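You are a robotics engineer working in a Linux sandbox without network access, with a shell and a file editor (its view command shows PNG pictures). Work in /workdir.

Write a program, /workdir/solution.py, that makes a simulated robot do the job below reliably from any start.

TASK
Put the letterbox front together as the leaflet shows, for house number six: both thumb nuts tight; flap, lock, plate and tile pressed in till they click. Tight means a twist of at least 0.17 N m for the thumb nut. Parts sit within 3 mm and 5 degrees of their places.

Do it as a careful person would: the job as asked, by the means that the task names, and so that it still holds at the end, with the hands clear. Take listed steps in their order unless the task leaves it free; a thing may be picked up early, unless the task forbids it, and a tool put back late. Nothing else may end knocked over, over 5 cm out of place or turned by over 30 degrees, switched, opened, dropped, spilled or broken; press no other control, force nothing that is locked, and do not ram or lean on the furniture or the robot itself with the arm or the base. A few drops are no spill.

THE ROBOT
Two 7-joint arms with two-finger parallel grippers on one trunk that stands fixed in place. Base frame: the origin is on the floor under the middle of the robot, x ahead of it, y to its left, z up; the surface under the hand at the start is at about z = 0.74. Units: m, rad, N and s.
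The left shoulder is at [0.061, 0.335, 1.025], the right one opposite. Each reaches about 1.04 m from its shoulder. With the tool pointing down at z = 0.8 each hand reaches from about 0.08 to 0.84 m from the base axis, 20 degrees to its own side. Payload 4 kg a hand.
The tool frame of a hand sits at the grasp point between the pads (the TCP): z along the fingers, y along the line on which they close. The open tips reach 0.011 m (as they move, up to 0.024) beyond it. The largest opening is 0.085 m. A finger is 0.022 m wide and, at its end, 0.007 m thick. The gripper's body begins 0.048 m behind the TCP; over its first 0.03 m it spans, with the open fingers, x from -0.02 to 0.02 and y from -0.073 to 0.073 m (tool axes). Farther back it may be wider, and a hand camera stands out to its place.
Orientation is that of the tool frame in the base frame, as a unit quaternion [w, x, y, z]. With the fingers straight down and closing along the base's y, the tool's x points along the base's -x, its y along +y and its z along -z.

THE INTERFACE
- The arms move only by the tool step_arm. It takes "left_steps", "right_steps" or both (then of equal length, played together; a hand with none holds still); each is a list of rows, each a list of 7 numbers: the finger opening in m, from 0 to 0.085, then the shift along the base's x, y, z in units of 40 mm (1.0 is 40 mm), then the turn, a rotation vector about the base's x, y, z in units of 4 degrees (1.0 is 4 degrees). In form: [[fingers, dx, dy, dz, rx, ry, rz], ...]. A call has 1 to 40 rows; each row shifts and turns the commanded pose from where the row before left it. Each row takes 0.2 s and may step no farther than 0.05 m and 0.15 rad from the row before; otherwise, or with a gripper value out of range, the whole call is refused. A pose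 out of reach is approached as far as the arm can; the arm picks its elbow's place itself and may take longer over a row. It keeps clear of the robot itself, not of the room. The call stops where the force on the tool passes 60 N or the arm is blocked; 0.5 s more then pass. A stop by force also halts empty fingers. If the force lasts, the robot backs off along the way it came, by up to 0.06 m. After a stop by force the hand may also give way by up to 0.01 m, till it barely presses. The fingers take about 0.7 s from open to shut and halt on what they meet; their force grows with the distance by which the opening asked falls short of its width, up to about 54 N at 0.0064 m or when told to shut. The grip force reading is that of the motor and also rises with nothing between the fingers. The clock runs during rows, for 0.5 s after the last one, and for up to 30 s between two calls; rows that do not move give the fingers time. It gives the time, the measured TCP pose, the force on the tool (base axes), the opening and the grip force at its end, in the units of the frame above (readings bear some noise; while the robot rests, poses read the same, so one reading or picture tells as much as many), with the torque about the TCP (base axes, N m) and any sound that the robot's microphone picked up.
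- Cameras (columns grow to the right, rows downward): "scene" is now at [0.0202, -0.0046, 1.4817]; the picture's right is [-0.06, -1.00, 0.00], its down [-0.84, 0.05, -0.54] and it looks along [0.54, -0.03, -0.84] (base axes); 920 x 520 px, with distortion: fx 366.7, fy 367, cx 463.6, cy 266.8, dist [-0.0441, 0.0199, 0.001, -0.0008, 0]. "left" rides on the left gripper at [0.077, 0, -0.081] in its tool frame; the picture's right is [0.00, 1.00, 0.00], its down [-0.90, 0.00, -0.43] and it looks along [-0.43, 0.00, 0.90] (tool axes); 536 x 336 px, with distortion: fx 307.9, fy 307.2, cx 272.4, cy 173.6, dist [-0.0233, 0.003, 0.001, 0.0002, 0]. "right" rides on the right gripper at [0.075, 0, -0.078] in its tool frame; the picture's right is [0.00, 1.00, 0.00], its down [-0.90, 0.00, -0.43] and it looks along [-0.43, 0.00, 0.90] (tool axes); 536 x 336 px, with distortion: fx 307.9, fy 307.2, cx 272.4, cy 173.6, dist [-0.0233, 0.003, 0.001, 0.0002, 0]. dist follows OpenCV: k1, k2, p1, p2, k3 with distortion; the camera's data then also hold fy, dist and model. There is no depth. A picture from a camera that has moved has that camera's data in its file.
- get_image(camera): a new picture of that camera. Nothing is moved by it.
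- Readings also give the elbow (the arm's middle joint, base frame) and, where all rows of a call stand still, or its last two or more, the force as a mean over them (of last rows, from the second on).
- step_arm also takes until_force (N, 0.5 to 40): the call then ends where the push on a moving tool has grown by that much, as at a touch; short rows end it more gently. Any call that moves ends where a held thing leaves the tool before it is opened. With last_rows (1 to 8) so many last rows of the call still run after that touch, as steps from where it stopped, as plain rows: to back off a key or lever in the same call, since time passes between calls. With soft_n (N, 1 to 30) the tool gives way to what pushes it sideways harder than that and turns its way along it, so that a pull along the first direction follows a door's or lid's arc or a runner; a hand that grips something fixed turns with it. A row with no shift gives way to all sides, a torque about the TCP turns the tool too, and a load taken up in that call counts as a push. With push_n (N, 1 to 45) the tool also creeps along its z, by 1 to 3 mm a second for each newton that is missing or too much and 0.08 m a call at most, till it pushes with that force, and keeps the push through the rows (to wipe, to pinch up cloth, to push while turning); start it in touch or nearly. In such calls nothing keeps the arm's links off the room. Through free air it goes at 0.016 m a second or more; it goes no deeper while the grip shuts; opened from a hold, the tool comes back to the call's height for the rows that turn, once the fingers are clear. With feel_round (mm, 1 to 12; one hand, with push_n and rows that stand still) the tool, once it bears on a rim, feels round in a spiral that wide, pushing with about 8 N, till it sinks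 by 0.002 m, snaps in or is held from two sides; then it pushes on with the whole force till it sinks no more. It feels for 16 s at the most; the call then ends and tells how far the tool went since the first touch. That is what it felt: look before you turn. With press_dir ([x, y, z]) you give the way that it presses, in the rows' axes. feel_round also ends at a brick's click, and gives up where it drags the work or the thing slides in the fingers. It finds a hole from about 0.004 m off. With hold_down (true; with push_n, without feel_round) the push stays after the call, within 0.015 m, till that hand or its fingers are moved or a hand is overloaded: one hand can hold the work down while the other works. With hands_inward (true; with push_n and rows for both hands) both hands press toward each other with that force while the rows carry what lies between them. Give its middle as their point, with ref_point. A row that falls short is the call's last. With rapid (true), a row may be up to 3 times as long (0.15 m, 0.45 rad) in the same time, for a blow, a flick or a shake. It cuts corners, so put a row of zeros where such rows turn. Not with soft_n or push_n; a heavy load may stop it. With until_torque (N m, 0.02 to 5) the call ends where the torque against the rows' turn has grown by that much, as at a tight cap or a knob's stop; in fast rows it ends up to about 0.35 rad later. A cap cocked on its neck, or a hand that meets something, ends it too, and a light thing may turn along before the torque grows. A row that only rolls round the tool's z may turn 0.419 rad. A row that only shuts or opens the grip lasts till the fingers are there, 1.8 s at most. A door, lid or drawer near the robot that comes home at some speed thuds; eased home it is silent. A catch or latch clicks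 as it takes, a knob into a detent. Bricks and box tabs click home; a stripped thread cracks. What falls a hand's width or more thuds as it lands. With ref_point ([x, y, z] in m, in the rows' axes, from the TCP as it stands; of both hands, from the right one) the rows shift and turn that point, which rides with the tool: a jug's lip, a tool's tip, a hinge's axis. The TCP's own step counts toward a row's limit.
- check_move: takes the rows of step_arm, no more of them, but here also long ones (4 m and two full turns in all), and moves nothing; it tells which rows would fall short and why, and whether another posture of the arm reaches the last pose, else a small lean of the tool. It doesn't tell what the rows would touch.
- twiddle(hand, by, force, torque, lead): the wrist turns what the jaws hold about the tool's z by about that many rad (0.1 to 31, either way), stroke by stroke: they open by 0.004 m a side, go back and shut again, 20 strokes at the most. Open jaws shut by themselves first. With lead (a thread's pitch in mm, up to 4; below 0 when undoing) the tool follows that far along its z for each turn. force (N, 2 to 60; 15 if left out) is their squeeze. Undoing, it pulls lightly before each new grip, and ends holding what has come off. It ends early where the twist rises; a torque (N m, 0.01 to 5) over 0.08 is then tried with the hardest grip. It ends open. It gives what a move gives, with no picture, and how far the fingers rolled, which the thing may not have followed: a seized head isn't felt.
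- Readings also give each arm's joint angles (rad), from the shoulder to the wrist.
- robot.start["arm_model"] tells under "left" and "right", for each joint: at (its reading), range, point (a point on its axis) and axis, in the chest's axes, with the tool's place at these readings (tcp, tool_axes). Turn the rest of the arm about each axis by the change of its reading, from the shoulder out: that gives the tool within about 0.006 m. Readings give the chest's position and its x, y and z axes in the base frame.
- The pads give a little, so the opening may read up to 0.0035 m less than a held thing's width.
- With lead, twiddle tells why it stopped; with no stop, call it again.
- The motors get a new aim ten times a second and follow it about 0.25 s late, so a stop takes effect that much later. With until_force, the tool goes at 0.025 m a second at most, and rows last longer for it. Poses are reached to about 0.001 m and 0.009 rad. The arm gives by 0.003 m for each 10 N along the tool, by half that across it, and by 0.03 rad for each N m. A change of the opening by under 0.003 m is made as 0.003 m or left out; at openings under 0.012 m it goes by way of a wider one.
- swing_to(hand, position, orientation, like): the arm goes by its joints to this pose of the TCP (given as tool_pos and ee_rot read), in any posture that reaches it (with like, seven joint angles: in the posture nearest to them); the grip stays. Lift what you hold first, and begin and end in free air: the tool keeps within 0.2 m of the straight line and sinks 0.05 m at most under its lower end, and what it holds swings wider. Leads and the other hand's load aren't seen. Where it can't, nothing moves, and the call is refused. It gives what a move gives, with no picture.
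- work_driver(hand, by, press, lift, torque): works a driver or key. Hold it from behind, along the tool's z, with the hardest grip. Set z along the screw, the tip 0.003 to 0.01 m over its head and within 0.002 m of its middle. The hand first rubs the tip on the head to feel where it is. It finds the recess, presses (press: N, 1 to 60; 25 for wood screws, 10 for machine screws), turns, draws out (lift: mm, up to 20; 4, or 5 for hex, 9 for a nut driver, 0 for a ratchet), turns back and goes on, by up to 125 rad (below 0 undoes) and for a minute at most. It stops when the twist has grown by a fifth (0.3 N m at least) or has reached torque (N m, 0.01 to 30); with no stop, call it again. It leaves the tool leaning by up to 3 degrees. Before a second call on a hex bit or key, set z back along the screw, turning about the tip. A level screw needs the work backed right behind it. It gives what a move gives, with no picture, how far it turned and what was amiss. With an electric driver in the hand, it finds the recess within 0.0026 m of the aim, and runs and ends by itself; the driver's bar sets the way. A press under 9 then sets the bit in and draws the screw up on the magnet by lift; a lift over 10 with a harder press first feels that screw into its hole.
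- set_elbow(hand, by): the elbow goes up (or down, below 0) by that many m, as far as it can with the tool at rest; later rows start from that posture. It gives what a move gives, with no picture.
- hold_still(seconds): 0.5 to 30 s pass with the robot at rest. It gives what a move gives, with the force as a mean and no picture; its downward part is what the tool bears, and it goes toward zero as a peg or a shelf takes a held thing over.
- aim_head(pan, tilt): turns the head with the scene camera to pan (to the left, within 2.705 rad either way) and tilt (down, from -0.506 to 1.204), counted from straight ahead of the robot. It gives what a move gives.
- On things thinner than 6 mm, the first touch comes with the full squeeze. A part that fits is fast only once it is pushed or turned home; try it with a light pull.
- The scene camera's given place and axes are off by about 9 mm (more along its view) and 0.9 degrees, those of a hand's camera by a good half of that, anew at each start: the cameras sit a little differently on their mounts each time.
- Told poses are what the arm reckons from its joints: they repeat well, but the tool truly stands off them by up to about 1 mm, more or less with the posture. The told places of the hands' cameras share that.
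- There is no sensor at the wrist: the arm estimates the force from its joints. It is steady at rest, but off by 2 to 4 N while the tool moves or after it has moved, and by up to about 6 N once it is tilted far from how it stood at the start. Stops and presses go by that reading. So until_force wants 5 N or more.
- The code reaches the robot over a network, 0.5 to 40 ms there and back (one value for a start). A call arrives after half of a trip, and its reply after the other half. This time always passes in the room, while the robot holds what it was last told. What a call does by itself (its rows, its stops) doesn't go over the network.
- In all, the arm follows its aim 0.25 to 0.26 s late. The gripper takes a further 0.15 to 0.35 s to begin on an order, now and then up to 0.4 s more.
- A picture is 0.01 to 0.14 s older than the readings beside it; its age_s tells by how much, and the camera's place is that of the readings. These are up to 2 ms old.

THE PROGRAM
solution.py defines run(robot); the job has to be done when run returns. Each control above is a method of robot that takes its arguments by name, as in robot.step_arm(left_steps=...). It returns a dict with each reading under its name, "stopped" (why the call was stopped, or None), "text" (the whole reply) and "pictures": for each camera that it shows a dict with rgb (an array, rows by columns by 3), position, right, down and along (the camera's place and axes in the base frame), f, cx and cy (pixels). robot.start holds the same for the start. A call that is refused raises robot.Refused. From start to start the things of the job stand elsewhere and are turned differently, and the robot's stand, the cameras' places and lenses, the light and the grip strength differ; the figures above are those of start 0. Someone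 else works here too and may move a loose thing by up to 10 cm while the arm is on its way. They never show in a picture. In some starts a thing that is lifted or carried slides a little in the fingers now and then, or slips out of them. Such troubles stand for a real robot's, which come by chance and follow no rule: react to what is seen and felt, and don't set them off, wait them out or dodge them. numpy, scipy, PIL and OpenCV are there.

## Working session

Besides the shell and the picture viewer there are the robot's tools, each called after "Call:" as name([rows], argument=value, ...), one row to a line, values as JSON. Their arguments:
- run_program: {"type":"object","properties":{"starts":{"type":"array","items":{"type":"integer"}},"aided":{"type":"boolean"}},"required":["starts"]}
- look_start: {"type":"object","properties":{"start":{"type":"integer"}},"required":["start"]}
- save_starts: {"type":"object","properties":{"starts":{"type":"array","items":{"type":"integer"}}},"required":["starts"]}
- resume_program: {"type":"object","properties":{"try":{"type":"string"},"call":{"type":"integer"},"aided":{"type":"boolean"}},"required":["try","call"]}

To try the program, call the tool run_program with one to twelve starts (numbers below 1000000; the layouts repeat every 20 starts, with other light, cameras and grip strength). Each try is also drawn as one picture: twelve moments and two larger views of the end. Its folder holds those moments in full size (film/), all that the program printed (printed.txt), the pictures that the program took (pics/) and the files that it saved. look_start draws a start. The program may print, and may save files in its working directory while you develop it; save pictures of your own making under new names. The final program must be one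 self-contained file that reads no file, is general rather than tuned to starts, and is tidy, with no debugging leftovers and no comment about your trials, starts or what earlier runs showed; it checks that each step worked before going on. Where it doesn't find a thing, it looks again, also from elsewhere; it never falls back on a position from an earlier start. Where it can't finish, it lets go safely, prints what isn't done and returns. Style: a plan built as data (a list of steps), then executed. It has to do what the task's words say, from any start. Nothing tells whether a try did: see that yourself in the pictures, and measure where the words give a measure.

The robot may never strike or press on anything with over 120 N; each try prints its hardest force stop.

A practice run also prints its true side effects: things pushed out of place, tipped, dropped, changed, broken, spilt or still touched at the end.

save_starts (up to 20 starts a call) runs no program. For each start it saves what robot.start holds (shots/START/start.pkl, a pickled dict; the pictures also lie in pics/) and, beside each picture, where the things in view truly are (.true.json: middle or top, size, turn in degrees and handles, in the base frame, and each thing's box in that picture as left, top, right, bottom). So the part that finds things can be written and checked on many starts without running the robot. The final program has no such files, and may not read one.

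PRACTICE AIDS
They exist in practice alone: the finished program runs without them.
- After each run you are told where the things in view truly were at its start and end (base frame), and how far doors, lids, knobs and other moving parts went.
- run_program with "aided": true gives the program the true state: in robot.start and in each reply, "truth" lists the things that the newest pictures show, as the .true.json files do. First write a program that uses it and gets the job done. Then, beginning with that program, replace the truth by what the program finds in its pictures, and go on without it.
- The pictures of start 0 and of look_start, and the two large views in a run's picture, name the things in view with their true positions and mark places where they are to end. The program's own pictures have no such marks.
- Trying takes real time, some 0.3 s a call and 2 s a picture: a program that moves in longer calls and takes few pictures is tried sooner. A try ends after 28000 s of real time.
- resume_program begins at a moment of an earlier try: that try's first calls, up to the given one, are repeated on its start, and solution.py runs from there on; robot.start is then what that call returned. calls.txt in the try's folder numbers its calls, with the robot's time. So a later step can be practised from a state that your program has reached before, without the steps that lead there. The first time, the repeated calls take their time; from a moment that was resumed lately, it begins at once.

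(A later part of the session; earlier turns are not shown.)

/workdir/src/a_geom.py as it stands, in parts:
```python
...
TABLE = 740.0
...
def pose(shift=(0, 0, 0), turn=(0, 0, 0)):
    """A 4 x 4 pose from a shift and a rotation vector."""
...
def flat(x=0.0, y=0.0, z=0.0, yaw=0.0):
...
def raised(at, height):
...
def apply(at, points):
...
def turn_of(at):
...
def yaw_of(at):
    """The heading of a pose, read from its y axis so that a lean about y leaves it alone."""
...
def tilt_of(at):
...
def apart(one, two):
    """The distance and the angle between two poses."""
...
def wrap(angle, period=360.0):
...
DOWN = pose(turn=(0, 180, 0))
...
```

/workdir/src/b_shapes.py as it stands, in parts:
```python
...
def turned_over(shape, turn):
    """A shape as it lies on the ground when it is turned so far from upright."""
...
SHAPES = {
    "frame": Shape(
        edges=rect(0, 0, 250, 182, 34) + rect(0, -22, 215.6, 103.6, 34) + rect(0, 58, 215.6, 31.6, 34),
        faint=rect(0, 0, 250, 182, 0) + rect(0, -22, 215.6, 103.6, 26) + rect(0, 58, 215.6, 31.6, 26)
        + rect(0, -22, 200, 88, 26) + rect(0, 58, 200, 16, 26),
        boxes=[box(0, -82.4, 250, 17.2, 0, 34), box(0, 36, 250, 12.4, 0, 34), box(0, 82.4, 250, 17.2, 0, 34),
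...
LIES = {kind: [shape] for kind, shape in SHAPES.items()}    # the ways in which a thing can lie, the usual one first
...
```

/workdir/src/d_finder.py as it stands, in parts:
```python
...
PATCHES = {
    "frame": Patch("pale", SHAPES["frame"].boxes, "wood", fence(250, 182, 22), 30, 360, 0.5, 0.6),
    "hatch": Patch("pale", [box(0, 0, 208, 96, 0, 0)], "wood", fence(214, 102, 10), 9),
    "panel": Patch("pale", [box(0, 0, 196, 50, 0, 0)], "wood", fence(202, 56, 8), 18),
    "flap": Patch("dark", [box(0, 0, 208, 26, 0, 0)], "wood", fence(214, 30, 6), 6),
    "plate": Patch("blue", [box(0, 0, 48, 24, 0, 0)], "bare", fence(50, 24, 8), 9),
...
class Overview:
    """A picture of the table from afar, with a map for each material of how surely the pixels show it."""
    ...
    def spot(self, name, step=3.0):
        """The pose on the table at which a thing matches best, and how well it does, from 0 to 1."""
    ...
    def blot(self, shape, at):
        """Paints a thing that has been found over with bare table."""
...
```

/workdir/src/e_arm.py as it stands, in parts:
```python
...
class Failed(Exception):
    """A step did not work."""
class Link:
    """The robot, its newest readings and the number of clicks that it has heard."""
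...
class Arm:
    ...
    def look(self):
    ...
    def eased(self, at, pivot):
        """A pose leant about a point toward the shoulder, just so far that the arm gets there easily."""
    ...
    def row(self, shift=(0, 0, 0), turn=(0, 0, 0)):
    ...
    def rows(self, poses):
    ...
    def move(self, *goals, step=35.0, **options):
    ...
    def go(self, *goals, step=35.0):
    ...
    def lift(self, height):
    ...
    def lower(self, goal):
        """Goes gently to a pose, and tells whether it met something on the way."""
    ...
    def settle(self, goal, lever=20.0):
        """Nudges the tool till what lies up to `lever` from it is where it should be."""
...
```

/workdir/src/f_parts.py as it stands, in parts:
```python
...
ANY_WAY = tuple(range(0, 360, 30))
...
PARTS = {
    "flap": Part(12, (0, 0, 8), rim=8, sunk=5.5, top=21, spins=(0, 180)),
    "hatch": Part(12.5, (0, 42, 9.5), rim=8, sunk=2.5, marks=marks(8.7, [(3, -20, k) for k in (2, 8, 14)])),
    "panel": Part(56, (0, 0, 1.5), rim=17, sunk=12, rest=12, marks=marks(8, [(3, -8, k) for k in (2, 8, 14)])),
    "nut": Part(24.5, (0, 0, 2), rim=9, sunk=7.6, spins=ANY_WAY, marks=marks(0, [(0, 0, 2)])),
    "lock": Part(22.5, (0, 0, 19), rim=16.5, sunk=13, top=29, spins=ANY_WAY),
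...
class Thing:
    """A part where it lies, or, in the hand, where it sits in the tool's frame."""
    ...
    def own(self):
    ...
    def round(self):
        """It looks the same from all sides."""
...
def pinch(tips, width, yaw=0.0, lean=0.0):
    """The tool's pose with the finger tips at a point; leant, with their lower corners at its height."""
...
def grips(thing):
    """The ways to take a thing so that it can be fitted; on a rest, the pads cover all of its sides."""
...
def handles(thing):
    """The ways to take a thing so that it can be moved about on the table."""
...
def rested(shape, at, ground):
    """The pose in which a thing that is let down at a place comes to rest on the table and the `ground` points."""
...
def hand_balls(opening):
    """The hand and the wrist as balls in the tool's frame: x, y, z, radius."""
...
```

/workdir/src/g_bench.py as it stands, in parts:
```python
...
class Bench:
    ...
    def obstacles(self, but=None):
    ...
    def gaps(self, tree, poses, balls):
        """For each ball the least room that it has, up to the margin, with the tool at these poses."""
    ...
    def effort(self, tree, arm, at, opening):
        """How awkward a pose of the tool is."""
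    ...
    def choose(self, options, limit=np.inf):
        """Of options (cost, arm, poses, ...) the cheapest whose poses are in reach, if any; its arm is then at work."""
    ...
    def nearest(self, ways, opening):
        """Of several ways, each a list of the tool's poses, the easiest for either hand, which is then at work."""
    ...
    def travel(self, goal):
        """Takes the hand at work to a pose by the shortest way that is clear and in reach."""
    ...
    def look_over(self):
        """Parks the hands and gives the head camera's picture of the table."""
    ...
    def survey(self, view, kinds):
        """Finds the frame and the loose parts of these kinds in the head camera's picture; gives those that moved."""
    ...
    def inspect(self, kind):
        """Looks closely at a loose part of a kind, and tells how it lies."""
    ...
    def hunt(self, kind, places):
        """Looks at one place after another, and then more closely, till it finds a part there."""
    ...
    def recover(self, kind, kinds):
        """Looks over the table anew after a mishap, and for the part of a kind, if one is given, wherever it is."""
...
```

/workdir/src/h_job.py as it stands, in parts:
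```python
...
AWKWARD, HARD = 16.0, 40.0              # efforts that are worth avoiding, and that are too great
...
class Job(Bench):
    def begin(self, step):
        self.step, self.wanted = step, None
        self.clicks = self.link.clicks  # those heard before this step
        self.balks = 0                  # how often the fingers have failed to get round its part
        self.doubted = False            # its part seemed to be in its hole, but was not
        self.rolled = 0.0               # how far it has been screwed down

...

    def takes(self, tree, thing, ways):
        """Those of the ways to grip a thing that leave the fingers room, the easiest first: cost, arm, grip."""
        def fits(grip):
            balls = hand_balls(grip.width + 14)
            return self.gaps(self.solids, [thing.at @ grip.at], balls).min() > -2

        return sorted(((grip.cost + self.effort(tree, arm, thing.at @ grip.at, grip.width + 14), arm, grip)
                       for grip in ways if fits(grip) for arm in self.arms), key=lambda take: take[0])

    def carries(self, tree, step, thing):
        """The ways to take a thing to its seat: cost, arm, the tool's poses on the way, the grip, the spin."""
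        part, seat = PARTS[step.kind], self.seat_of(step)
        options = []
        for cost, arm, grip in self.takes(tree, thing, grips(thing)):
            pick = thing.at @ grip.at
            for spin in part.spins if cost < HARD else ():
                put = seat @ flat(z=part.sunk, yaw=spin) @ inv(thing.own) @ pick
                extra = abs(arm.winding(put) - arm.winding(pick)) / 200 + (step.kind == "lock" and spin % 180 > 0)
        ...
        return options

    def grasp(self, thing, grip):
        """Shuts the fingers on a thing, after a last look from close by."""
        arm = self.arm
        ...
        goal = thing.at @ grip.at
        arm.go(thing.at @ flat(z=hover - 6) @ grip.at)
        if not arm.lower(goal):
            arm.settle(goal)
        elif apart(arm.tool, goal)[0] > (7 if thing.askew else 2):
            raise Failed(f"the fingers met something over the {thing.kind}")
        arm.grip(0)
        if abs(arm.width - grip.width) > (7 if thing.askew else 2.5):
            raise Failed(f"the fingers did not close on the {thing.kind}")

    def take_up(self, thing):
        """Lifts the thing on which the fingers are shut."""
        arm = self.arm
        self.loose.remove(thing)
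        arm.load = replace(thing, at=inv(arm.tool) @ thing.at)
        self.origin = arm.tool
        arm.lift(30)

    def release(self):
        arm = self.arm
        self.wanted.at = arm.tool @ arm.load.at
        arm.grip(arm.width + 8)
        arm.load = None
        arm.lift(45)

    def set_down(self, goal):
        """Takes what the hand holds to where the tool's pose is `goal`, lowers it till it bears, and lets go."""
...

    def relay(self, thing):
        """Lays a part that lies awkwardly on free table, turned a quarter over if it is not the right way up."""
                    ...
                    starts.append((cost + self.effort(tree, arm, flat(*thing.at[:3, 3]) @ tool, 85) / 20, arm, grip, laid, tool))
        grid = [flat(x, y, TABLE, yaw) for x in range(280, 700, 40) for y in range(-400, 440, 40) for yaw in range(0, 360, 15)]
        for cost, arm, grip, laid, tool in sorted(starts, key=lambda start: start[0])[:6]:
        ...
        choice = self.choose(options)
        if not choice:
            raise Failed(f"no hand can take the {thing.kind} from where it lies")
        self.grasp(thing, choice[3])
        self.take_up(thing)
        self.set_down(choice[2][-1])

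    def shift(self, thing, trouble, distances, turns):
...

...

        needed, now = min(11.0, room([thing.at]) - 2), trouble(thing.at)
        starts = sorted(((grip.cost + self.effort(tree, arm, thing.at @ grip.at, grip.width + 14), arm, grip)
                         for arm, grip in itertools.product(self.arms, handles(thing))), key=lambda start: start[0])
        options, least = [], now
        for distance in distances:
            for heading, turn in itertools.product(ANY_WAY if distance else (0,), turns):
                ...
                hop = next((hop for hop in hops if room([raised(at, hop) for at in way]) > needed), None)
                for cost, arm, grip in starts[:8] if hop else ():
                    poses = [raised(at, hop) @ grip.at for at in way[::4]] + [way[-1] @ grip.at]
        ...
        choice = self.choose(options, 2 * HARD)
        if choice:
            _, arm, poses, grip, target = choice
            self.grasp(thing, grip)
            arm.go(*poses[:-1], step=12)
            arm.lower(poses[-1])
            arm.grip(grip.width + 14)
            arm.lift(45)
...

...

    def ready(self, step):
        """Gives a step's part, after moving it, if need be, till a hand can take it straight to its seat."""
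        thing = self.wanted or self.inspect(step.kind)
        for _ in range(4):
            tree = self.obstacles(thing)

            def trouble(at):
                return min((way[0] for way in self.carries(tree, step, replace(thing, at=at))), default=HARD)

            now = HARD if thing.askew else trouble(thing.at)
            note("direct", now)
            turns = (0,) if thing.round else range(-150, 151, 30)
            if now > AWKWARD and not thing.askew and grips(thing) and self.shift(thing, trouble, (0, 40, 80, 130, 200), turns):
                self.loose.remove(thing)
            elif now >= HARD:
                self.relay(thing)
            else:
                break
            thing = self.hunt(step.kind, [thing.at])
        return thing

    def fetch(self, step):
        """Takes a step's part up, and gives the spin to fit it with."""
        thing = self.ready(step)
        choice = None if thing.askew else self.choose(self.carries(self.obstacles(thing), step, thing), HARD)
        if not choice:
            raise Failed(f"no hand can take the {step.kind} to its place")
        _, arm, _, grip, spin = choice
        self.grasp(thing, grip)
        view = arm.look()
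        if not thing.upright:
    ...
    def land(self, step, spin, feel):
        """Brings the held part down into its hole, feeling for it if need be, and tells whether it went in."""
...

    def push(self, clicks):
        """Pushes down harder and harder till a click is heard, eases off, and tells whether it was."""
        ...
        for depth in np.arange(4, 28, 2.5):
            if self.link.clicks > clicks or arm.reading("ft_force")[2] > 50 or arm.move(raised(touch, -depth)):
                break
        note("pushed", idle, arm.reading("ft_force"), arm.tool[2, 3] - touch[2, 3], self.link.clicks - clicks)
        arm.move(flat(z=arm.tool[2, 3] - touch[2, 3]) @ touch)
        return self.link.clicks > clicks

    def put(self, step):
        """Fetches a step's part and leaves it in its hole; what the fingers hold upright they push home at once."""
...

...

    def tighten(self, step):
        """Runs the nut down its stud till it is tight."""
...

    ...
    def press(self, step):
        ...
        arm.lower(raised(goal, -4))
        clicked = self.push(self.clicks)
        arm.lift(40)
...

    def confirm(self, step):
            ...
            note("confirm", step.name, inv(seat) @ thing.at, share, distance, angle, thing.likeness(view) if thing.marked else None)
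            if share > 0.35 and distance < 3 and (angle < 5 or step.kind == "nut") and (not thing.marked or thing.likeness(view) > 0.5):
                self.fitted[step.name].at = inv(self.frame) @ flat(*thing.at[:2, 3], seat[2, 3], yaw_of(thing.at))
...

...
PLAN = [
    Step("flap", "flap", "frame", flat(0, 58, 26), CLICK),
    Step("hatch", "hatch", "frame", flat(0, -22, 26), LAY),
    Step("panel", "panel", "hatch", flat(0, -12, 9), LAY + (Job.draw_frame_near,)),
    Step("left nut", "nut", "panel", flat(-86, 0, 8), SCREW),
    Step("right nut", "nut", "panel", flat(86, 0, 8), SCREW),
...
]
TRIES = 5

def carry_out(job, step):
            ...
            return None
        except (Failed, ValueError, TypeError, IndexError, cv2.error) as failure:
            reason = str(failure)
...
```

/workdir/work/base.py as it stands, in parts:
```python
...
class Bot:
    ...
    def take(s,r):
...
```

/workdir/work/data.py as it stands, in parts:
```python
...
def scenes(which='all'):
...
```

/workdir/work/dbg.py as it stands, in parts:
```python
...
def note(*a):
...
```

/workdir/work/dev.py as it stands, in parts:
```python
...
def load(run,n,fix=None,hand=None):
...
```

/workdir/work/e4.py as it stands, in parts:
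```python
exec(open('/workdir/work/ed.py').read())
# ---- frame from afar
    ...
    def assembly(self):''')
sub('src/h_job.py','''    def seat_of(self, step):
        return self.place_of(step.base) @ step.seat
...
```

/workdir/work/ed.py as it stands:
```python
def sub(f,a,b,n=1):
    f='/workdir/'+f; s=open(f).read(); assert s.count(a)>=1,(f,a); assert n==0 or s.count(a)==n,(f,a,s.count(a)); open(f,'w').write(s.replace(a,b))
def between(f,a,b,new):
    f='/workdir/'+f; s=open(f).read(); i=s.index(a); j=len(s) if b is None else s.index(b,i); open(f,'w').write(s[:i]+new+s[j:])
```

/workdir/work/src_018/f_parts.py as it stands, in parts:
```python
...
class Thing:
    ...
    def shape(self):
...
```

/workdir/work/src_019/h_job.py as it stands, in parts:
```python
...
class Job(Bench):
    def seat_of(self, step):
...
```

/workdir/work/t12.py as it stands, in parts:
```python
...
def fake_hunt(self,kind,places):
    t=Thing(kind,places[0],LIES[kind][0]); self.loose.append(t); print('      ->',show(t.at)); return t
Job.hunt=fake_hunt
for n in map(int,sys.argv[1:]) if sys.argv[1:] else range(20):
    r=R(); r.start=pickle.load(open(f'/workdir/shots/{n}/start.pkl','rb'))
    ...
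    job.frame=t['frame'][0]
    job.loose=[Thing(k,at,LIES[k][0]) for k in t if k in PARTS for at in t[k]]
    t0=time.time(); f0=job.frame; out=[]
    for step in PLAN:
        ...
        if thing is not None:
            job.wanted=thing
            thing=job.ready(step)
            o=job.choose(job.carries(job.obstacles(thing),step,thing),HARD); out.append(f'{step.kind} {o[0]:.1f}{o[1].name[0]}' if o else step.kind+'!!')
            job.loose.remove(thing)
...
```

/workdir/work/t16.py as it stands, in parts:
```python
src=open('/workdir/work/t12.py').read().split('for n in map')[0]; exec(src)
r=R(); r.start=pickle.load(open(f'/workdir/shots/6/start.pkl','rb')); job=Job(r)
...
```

```bash
cd /workdir && cat > work/e5.py <<'E'
exec(open('/workdir/work/ed.py').read())
between('src/h_job.py','    def takes(self','    def carries(','''    def room(self, tree, thing, grip):
        """The least room that the hand has when it is about to grip a thing."""
        return self.gaps(tree, [thing.at @ grip.at], hand_balls(grip.width + 14)).min()

    def takes(self, tree, thing, ways):
        """Those of the ways to grip a thing that leave the fingers room, the easiest first: cost, arm, grip."""
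        return sorted(((grip.cost + self.effort(tree, arm, thing.at @ grip.at, grip.width + 14), arm, grip)
                       for grip in ways if self.room(tree, thing, grip) > -2 for arm in self.arms),
                      key=lambda take: take[0])

''')
sub('src/h_job.py','''        arm.go(thing.at @ flat(z=hover - 6) @ grip.at)
        if not arm.lower(goal):
            arm.settle(goal)
        elif apart(arm.tool, goal)[0] > (7 if thing.askew else 2):
''','''        self.balks += 1
        arm.go(thing.at @ flat(z=hover - 6) @ grip.at)
        if not arm.lower(goal):
            arm.settle(goal)
        elif apart(arm.tool, goal)[0] > (7 if thing.askew else 3):
''')
sub('src/h_job.py','''            raise Failed(f"the fingers did not close on the {thing.kind}")
''','''            raise Failed(f"the fingers did not close on the {thing.kind}")
        self.balks = 0
''')
sub('src/h_job.py','''        self.loose.remove(thing)
        arm.load = replace''','''        self.loose.remove(thing)
        if thing.rest:
            self.loose = [other for other in self.loose if other.kind != "rest"] + [Thing("rest", raised(thing.at, -thing.rest))]
        arm.load = replace''')
sub('src/h_job.py','''            self.wanted.at = arm.tool @ arm.load.at
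            if arm.width > 4:
''','''            self.wanted.at = arm.tool @ arm.load.at
            arm.grip(0)
            if arm.width > 4:
''')
between('src/h_job.py','    def relay(self, thing):','        grid = [','''    def drag(self, thing):
        """Draws a part that the fingers cannot get round to a freer place, with their shut tips pressed on its top."""
        tree, clutter, ground = self.obstacles(thing), cKDTree(self.clutter), self.ground(thing, thing.at, 200)

        def slid(shift):
            return replace(thing, at=rested(thing.shape, flat(*(thing.at[:3, 3] + shift)[:2], TABLE, yaw_of(thing.at)), ground))

        def merit(shift):
            way = [slid(shift * part) for part in np.linspace(0, 1, 6)]
            climb = max(there.at[2, 3] for there in way) - way[0].at[2, 3]
            room = max(self.room(tree, way[-1], grip) for grip in grips(thing) or handles(thing))
            clear = clutter.query(way[-1].points())[0].min()
            return min(room, 8) + min(clear, 20) - norm(shift) / 15 - tilt_of(way[-1].at) / 4 - 2 * climb

        shift = max((apply(flat(yaw=heading), (distance, 0, 0)) for heading in ANY_WAY for distance in (25, 45, 70)), key=merit)
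        points = thing.points(2)
        top = points[np.argmax(points[:, 2] - norm(points[:, :2] - thing.at[:2, 3], axis=1) / 2)]
        start, _ = self.nearest(lambda arm: [[arm.eased(pinch(point, 0, yaw), point) for point in (top, top + shift)]
                                             for yaw in ANY_WAY], 0.0)
        note("drag", thing.kind, shift, merit(shift), top)
        arm = self.arm
        self.travel(raised(start, 20))
        arm.lower(raised(start, -12))
        arm.move(pose(shift) @ arm.tool, step=3, push_n=8, press_dir=[0, 0, -1])
        arm.aim, self.balks, thing.at = None, 0, slid(shift).at
        arm.lift(45)

    def relay(self, thing):
        """Lays a part that lies awkwardly on free table, turned a quarter over if it is not the right way up.

        Tells whether there was a way to do so.
        """
        tree, starts, options = self.obstacles(thing), [], []
        for cost, arm, grip in self.takes(tree, thing, grips(thing) if thing.long else handles(thing)):
            for roll in (0,) if grips(thing) else (-90, 90):
                laid = turned_over(thing.shape, turn_of(pose(turn=grip.at[:3, 1] * roll) @ thing.shape.own))
                tool = laid.own @ inv(thing.shape.own) @ grip.at
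                if (not roll or laid.own[2, 2] > thing.shape.own[2, 2] + 0.5) and tilt_of(tool @ DOWN) < 61:
                    extra = self.effort(tree, arm, flat(*thing.at[:3, 3]) @ tool, 85) / 20 - (grip.cost if roll else 0)
                    starts.append((cost + extra, arm, grip, laid, tool))
''')
sub('src/h_job.py','''        if not choice:
            raise Failed(f"no hand can take the {thing.kind} from where it lies")
        self.grasp(thing, choice[3])
        self.take_up(thing)
        self.set_down(choice[2][-1])
''','''        if choice:
            self.grasp(thing, choice[3])
            self.take_up(thing)
            self.set_down(choice[2][-1])
        return bool(choice)
''')
sub('src/h_job.py','''        starts = sorted(((grip.cost + self.effort(tree, arm, thing.at @ grip.at, grip.width + 14), arm, grip)
                         for arm, grip in itertools.product(self.arms, handles(thing))), key=lambda start: start[0])
        options, least = [], now
''','''        starts, options, least = self.takes(tree, thing, handles(thing)), [], now
''')
sub('src/h_job.py','for cost, arm, grip in starts[:8] if hop else ():','for cost, arm, grip in starts[:8] if hop else ():')
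between('src/h_job.py','    def ready(self, step):','        self.grasp(thing, grip)\n        view = arm.look()','''    def ready(self, step):
        """Gives a step's part and the way to take it to its seat, after moving it about, if need be, till there is one."""
        thing = self.wanted or self.inspect(step.kind)
        for _ in range(6):
            tree = self.obstacles(thing)

            def trouble(at):
                return min((way[0] for way in self.carries(tree, step, replace(thing, at=at))), default=HARD)

            note("direct", trouble(thing.at), thing.askew, self.balks)
            turns = (0,) if thing.round else range(-150, 151, 30)
            usual = grips(thing) and not thing.askew
            if self.balks > (0 if thing.askew else 1):
                self.drag(thing)
            elif usual and trouble(thing.at) > AWKWARD and self.shift(thing, trouble, (0, 40, 80, 130, 200), turns):
                pass
            elif usual and (way := self.choose(self.carries(tree, step, thing), HARD)):
                return thing, way
            elif not self.relay(thing):
                self.drag(thing)
            self.loose = [other for other in self.loose if other is not thing]
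            thing = self.hunt(step.kind, [thing.at])
            if self.lies_in_seat(step):
                return thing, None
        raise Failed(f"no hand can take the {step.kind} to its place")

    def fetch(self, thing, grip):
        """Takes a part up, and measures how it sits in the hand."""
        arm = self.arm
''')
sub('src/h_job.py','''        self.take_up(thing)
        return spin
''','''        self.take_up(thing)
''')
between('src/h_job.py','    def put(self, step):','    def tighten(','''    def insert(self, step, spin):
        """Brings the held part into its hole; what the fingers hold upright they push home at once."""
        pushed = PARTS[step.kind].top and step.kind != "lock"
        for attempt in range(3):
            sunk = self.land(step, spin, pushed and attempt == 1)
            if pushed and self.push() or sunk and (attempt == 2 or not pushed):
                return
            self.arm.lift(15)
        raise Failed(f"the {step.kind} does not go in")

    def lies_in_seat(self, step):
        """Tells whether a step's part has fallen into its hole."""
        part, off = PARTS[step.kind], inv(self.seat_of(step)) @ self.wanted.own
        turn = min(abs(wrap(yaw_of(off) - spin)) for spin in part.spins)
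        return (not self.doubted and norm(off[:2, 3]) < 3 and off[2, 3] < max(4, part.sunk)
                and tilt_of(off) < (2.5 if self.wanted.long else 10) and (self.wanted.round or turn < 5))

    def put(self, step):
        """Fetches a step's part and leaves it in its hole. A nut stays in the fingers."""
        self.wanted, self.rolled = self.wanted or self.inspect(step.kind), 0.0
        way = self.ready(step)
        if way:
            *_, grip, spin = way
            self.fetch(self.wanted, grip)
            self.insert(step, spin)
        else:
            self.loose.remove(self.wanted)
        self.fitted[step.name] = Thing(step.kind, inv(self.frame) @ self.seat_of(step))
        if way and step.kind != "nut":
            self.release()

    def misplaced(self, step, what):
        """The failure of a part that turns out to be loose still."""
        self.wanted, self.doubted = Thing(step.kind, self.seat_of(step)), True
        del self.fitted[step.name]
        return Failed(f"the {step.name} {what}")

''')
between('src/h_job.py','    def ready(self, step):','            tree = self.obstacles(thing)\n\n            def trouble','''    def ready(self, step):
        """Gives the way to take a step's part to its seat, after moving it about till there is one; none if it is there."""
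        for _ in range(6):
            if self.lies_in_seat(step):
                return None
            thing = self.wanted
''')
sub('src/h_job.py','                return thing, way\n','                return way\n')
sub('src/h_job.py','''            thing = self.hunt(step.kind, [thing.at])
            if self.lies_in_seat(step):
                return thing, None
''','''            self.hunt(step.kind, [thing.at])
''')
sub('src/h_job.py','def push(self, clicks):','def push(self):')
sub('src/h_job.py','if self.link.clicks > clicks or arm.reading','if self.link.clicks > self.clicks or arm.reading')
sub('src/h_job.py','self.link.clicks - clicks)','self.link.clicks - self.clicks)')
sub('src/h_job.py','        return self.link.clicks > clicks\n','        return self.link.clicks > self.clicks\n')
sub('src/h_job.py','clicked = self.push(self.clicks)','clicked = self.push()')
sub('src/h_job.py','if share > 0.35 and distance < 3 and','if share > 0.35 and distance < 4.5 and')
between('src/h_job.py','TRIES = 5','        except (Failed, ValueError','''TRIES = 7


def carry_out(job, step):
    """Does a step, looking over the table anew after each mishap. Gives the reason if it cannot."""
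    reason, done = None, 0
    job.begin(step)
    for _ in range(TRIES):
        kinds = [other.kind for other in PLAN if other.name not in job.fitted]
        done = max(done, 1) if step.name in job.fitted else 0
        try:
            if job.before and job.frame is not None:
                job.recover(None if done else step.kind, kinds)
            else:
                job.before = job.look_over()
                if job.frame is None:
                    job.survey(job.before, kinds)
            for action in step.actions[done:]:
                action(job, step)
                done += 1
            return None
''')
sub('src/h_job.py','self.step, self.wanted = step, None','self.step, self.wanted, self.before = step, None, None')
E
python3 work/e5.py && cat > work/hook_drop.py <<'E'


# ---- dev only: let parts fall on the way
_play=Arm.play
_rng=None; _plan={}
def _hook_play(self,rows,**options):
    global _rng
    job=Link.job
    if _rng is None: _rng=np.random.default_rng(int(job.link.robot.start['pictures']['scene']['rgb'].sum())+SEED)
    if self.load and self.opening==0 and not options and job.step.name in DROP and len(rows)>2:
        p=_plan.setdefault(job.step.name,[_rng.choice([1,2],p=[.7,.3]),0])
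        if p[1]==p[0]:
            p[1]+=1
            k=int(_rng.integers(max(1,len(rows)//4),len(rows)))
            w=self.width/1000+0.012
            _play(self,rows[:k][:-37 or None] if k>37 else [])
            _play(self,rows[:k][-37:]+[[w]+r[1:] for r in (rows[k:]+[self.row()]*3)[:3]])
            self.aim=None
            note('HOOK drop',job.step.name,k,len(rows),self.tool@self.load.at)
            return 'the held thing left the tool (hook)'
        p[1]+=1
    return _play(self,rows,**options)
Arm.play=_hook_play
E
sed -i 's/job.loose=\[Thing(k,at,LIES\[k\]\[0\]) for k in t if k in PARTS for at in t\[k\]\]/&/' work/t12.py && python3 - <<'E'
exec(open('/workdir/work/ed.py').read())
sub('work/t12.py','''            job.wanted=thing
            thing=job.ready(step)
            o=job.choose(job.carries(job.obstacles(thing),step,thing),HARD); out''','''            job.begin(step); job.wanted=thing
            o=job.ready(step); thing=job.wanted; out''')
sub('work/t12.py','self.loose.append(t); print','self.loose.append(t); self.wanted=t; print')
sub('work/t12.py','''    t0=time.time(); f0''','''    if os.environ.get('C'):
        sv=[x for x in SC if x[0]%20==n]
        if not sv: continue
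        o=Overview(sv[0][1]); seen,_=o.spot('frame'); job.bias=pose(job.frame[:3,3]-seen[:3,3]); o.blot(SHAPES['frame'],seen)
        for k in sorted([s.kind for s in PLAN],key=list(PATCHES).index): o.blot(LIES[k][0],raised(o.spot(k)[0],PARTS[k].rest))
        job.clutter=apply(job.bias,o.clutter())
        print('   room',[(t.kind,round(max(job.room(job.obstacles(t),t,g) for g in grips(t)),1)) for t in job.loose])
    t0=time.time(); f0''')
sub('work/t12.py','for n in map(int','''SC=scenes('parked')+[(n,load(f'019_start{n}',6),0) for n in (55,56,57,58,59)]+[(n,load(f'018_start{n}',6),0) for n in (51,52,53,54)] if os.environ.get('C') else []
for n in map(int''')
E
C=1 python3 work/t12.py 2>&1 | sed 's/np.float64//g' | cut -c1-200; python3 work/t24.py | tr '|' '\n' | awk '{print $2,$4,$1}' | sort -n | head -5
```

```text
   room [('hatch', (20.0)), ('panel', (20.0)), ('flap', (20.0)), ('nut', (15.4)), ('nut', (15.4)), ('lock', (18.1)), ('plate', (19.4)), ('tile', (20.0))]
0 flap 7.9r hatch 7.4l panel 7.1l nut 5.2l nut 5.5r lock 4.2r plate 9.2r tile 7.6r 1.3s
   room [('hatch', (20.0)), ('panel', (20.0)), ('flap', (20.0)), ('nut', (15.4)), ('nut', (15.4)), ('lock', (16.1)), ('plate', (11.0)), ('tile', (11.3))]
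      grasp lock right grip [-7.35  0.   33.21  0.   -0.   -0.  ] 22.5
      -> [ 637. -223.  740.    0.    0.  -59.]
1 flap 8.5r hatch 8.4l panel 8.0l nut 5.3l nut 6.0r lock 4.7r plate 10.5r tile 7.5r 1.8s
   room [('hatch', (20.0)), ('panel', (20.0)), ('flap', (20.0)), ('nut', (15.4)), ('nut', (15.4)), ('lock', (17.5)), ('plate', (19.4)), ('tile', (20.0))]
2 flap 7.7r hatch 7.3l panel 6.8l nut 4.6l nut 5.2l lock 6.4r plate 9.3r tile 7.0r 1.4s
   room [('hatch', (20.0)), ('panel', (20.0)), ('flap', (20.0)), ('nut', (15.4)), ('nut', (15.4)), ('lock', (-30.7)), ('plate', (19.4)), ('tile', (20.0))]
      grasp lock right grip [-7.35  0.   33.21  0.   -0.   -0.  ] 22.5
      -> [ 601. -170.  740.    0.    0.  110.]
3 flap 8.2r hatch 8.3l panel 7.3l nut 5.3l nut 5.7r lock 5.1r plate 8.1r tile 8.0r 1.6s
   room [('hatch', (20.0)), ('panel', (20.0)), ('flap', (19.2)), ('nut', (15.4)), ('nut', (15.4)), ('lock', (18.1)), ('plate', (19.4)), ('tile', (-0.6))]
4 flap 7.9l hatch 6.3l panel 6.7l nut 4.7l nut 5.3l lock 3.9l plate 8.2l tile 13.2l 1.2s
   room [('hatch', (20.0)), ('panel', (20.0)), ('flap', (20.0)), ('nut', (15.4)), ('nut', (15.4)), ('lock', (18.1)), ('plate', (8.0)), ('tile', (20.0))]
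5 flap 7.5l hatch 5.8l panel 8.7l nut 4.6l nut 4.9l lock 4.3l plate 9.7l tile 8.4r 0.8s
   room [('hatch', (20.0)), ('panel', (20.0)), ('flap', (20.0)), ('nut', (15.4)), ('nut', (15.4)), ('lock', (16.9)), ('plate', (19.4)), ('tile', (20.0))]
      grasp hatch left grip [ 92.05 -22.48  36.46   0.    30.   -60.  ] 5
      -> [835.72 102.   740.     0.     0.   152.  ]
      grasp frame right grip [ 0.   20.   60.23  0.   -0.   -0.  ] 12.5
      frame moved [661. -31. 740.   0.   0. 145.] [626.36 -51.   740.     0.     0.   145.  ]
      grasp lock right grip [-7.35  0.   33.21  0.   -0.   -0.  ] 22.5
      -> [ 520. -131.  740.    0.    0.  106.]
6 flap 8.7r hatch 11.9l panel 9.7l nut 7.6r nut 4.6r lock 4.3r plate 9.0r tile 9.3r 2.5s
   room [('hatch', (20.0)), ('panel', (20.0)), ('flap', (7.6)), ('nut', (15.4)), ('nut', (15.4)), ('lock', (18.1)), ('plate', (19.4)), ('tile', (20.0))]
7 flap 9.0r hatch 7.7l panel 8.4r nut 5.6l nut 4.9l lock 6.1r plate 7.7r tile 7.6r 0.9s
   room [('hatch', (20.0)), ('panel', (20.0)), ('flap', (20.0)), ('nut', (15.4)), ('nut', (15.4)), ('lock', (5.8)), ('plate', (17.3)), ('tile', (20.0))]
8 flap 8.5l hatch 6.3l panel 8.5l nut 5.8r nut 6.2l lock 10.5r plate 7.9r tile 7.2r 0.7s
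   room [('hatch', (20.0)), ('panel', (20.0)), ('flap', (20.0)), ('nut', (15.4)), ('nut', (15.4)), ('lock', (18.1)), ('plate', (19.4)), ('tile', (20.0))]
      grasp lock left grip [-7.35  0.   33.21  0.   -0.   -0.  ] 22.5
      -> [ 339. -249.  740.    0.    0. -154.]
9 flap 7.6l hatch 6.2l panel 7.2l nut 4.9l nut 4.5l lock 4.0l plate 7.6l tile 7.1l 1.4s
   room [('hatch', (20.0)), ('panel', (20.0)), ('flap', (18.1)), ('nut', (15.4)), ('nut', (15.4)), ('lock', (18.1)), ('plate', (19.4)), ('tile', (20.0))]
11 flap 8.6r hatch 6.6l panel 10.3l nut 4.4l nut 4.9l lock 4.6r plate 7.5r tile 9.5r 1.0s
   room [('hatch', (20.0)), ('panel', (20.0)), ('flap', (20.0)), ('nut', (15.4)), ('nut', (15.4)), ('lock', (18.1)), ('plate', (8.1)), ('tile', (20.0))]
      grasp lock right grip [-7.35  0.   33.21  0.   -0.   -0.  ] 22.5
      -> [ 647. -125.  740.    0.    0.  -90.]
12 flap 8.2l hatch 6.3l panel 6.8l nut 5.2l nut 4.9l lock 5.8l plate 9.0l tile 8.7r 1.3s
   room [('hatch', (20.0)), ('panel', (20.0)), ('flap', (20.0)), ('nut', (15.4)), ('nut', (15.4)), ('lock', (10.0)), ('plate', (19.4)), ('tile', (20.0))]
      grasp lock left grip [-7.35  0.   33.21  0.   -0.   -0.  ] 22.5
      -> [ 461. -152.  740.    0.    0.  103.]
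13 flap 7.5l hatch 5.8l panel 10.1r nut 4.4r nut 6.0l lock 5.8r plate 8.9r tile 6.6r 1.6s
   room [('hatch', (20.0)), ('panel', (20.0)), ('flap', (15.6)), ('nut', (15.4)), ('nut', (15.4)), ('lock', (5.5)), ('plate', (-1.0)), ('tile', (20.0))]
14 flap 8.0r hatch 7.6l panel 7.0l nut 5.0l nut 5.5r lock 3.6r plate 15.0r tile 7.7r 1.2s
   room [('hatch', (20.0)), ('panel', (20.0)), ('flap', (20.0)), ('nut', (15.4)), ('nut', (15.4)), ('lock', (18.1)), ('plate', (6.8)), ('tile', (20.0))]
15 flap 8.0r hatch 7.1l panel 8.6r nut 5.6l nut 5.2r lock 9.2l plate 8.6l tile 7.9r 1.3s
   room [('hatch', (20.0)), ('panel', (20.0)), ('flap', (20.0)), ('nut', (15.4)), ('nut', (15.4)), ('lock', (18.1)), ('plate', (19.4)), ('tile', (20.0))]
16 flap 8.2l hatch 6.6l panel 7.3l nut 5.1l nut 4.9l lock 5.8r plate 7.9r tile 7.6r 1.3s
   room [('hatch', (20.0)), ('panel', (20.0)), ('flap', (20.0)), ('nut', (15.2)), ('nut', (15.4)), ('lock', (18.1)), ('plate', (15.0)), ('tile', (20.0))]
17 flap 8.0r hatch 6.7l panel 8.9l nut 5.5l nut 7.8r lock 5.4l plate 8.9l tile 8.9l 1.3s
   room [('hatch', (20.0)), ('panel', (20.0)), ('flap', (15.4)), ('nut', (15.4)), ('nut', (15.4)), ('lock', (-1.4)), ('plate', (19.1)), ('tile', (20.0))]
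18 flap 8.0l hatch 6.3l panel 8.0l nut 4.9l nut 4.9l lock 12.1r plate 11.0r tile 7.6r 1.2s
   room [('hatch', (20.0)), ('panel', (20.0)), ('flap', (20.0)), ('nut', (15.4)), ('nut', (15.4)), ('lock', (18.1)), ('plate', (19.4)), ('tile', (20.0))]
19 flap 8.0l hatch 5.7l panel 10.1l nut 4.0l nut 4.6l lock 5.1r plate 9.5r tile 8.6l 1.2s
  
0.67 0.28 57/30
0.68 0.28 57/37
0.68 0.29 57/16
0.70 0.24 66/366
```

```bash
cd /workdir && bash work/mk.sh && wc -l src/*.py solution.py && cat work/mk.sh && cat work/hook_drop.py && cat work/dbg.py
```

```text
    80 src/a_geom.py
   115 src/b_shapes.py
   248 src/c_vision.py
   139 src/d_finder.py
   182 src/e_arm.py
   198 src/f_parts.py
   316 src/g_bench.py
   505 src/h_job.py
  1826 solution.py
  3609 total
#!/bin/bash
cd /workdir; cat src/[a-x]_*.py work/dbg.py "$@" > solution.py; python3 -m py_compile solution.py


# ---- dev only: let parts fall on the way
_play=Arm.play
_rng=None; _plan={}
def _hook_play(self,rows,**options):
    global _rng
    job=Link.job
    if _rng is None: _rng=np.random.default_rng(int(job.link.robot.start['pictures']['scene']['rgb'].sum())+SEED)
    if self.load and self.opening==0 and not options and job.step.name in DROP and len(rows)>2:
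        p=_plan.setdefault(job.step.name,[_rng.choice([1,2],p=[.7,.3]),0])
        if p[1]==p[0]:
            p[1]+=1
            k=int(_rng.integers(max(1,len(rows)//4),len(rows)))
            w=self.width/1000+0.012
            _play(self,rows[:k][:-37 or None] if k>37 else [])
            _play(self,rows[:k][-37:]+[[w]+r[1:] for r in (rows[k:]+[self.row()]*3)[:3]])
            self.aim=None
            note('HOOK drop',job.step.name,k,len(rows),self.tool@self.load.at)
            return 'the held thing left the tool (hook)'
        p[1]+=1
    return _play(self,rows,**options)
Arm.play=_hook_play


# ---- debug layer
import pickle, time
np.set_printoptions(suppress=True,precision=2,linewidth=220)
def show(at): return np.r_[at[:3,3],turn_of(inv(flat(yaw=yaw_of(at)))@at)[:2],yaw_of(at)].round(2)
def showt(at): return show(at@inv(DOWN))
_log=open('log.txt','w')
def _fmt(x):
    if isinstance(x,np.ndarray) and x.shape==(4,4): x=show(x)
    if isinstance(x,np.ndarray): return '['+' '.join(f'{v:.1f}' for v in x.ravel())+']'
    return f'{x:.2f}' if isinstance(x,(float,np.floating)) else str(x)
def note(*a):
    s=' '.join(_fmt(x) for x in a); print('#',s,file=_log,flush=True)
    if a[0] in ('FAILED',): print(f'[{Link.n}]',s[:400 if 'BUG' in s else 90])
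def _th(t): return (t.kind,t.at,LIES[t.kind].index(t.shape),t.askew)
def trace(e):
    import traceback
    return '' if isinstance(e,Failed) else 'BUG '+' '.join(traceback.format_exception(e)[-3:]).replace('\n',' ')
_call=Link.call
KNOWN=('time_s','left_','right_','chest','head pan','stops so far','left joints allow','right joints allow')
Link.n=0
def _dbg_call(self,control,**a):
    Link.n+=1
    try: r=_call(self,control,**a)
    except Failed as e: print(f'  [{Link.n}] REFUSED',e,file=_log,flush=True); raise
    if control=='get_image':
        pic=dict(r['pictures'][a['camera']]); arm=[x for x in Link.job.arms if x.name==a['camera']]
        pickle.dump(dict(pic=pic,last={k:v for k,v in self.readings.items() if k not in('pictures','truth')},truth=r.get('truth'),hand=a['camera'],fix=arm[0].fix if arm else None,
            state=dict(frame=Link.job.frame,fitted={k:(t.kind,t.at) for k,t in Link.job.fitted.items()},loose=[_th(t) for t in Link.job.loose],load=_th(arm[0].load) if arm and arm[0].load else None,wanted=Link.job.wanted and _th(Link.job.wanted),bias=Link.job.bias)),open(f'p{Link.n:03d}.pkl','wb'))
        print(f'  [{Link.n}] picture',a['camera'],file=_log,flush=True)
    elif control=='check_move':
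        if 'fall short' in r['text']: print(f'  [{Link.n}] check',r['text'][:200].replace('\n',' '),file=_log,flush=True)
    else:
        h=a.get('hand') or ('left' if 'left_steps' in a else 'right')
        q=r[h+'_ee_rot']; T=pose(np.array(r[h+'_tool_pos'])*1000); T[:3,:3]=Rotation.from_quat(np.roll(q,-1)).as_matrix()
        extra=[l[:130] for l in r['text'].split('\n') if not l.startswith(KNOWN)]
        print(f'  [{Link.n}] {r["time_s"]} {control[:5]} {h[0]}',{k:v for k,v in a.items() if not k.endswith('_steps') and k not in('hand','position','orientation','like')} or '',_fmt(showt(T)),'F',r[h+'_ft_force'],'w',round(r[h+'_width']*1000,1),'j',_fmt(np.array(r[h+'_joint angles'])),extra or '',file=_log,flush=True)
    return r
Link.call=_dbg_call
_init=Bench.__init__
def _dbg_init(self,robot): _init(self,robot); Link.job=self
Bench.__init__=_dbg_init
```

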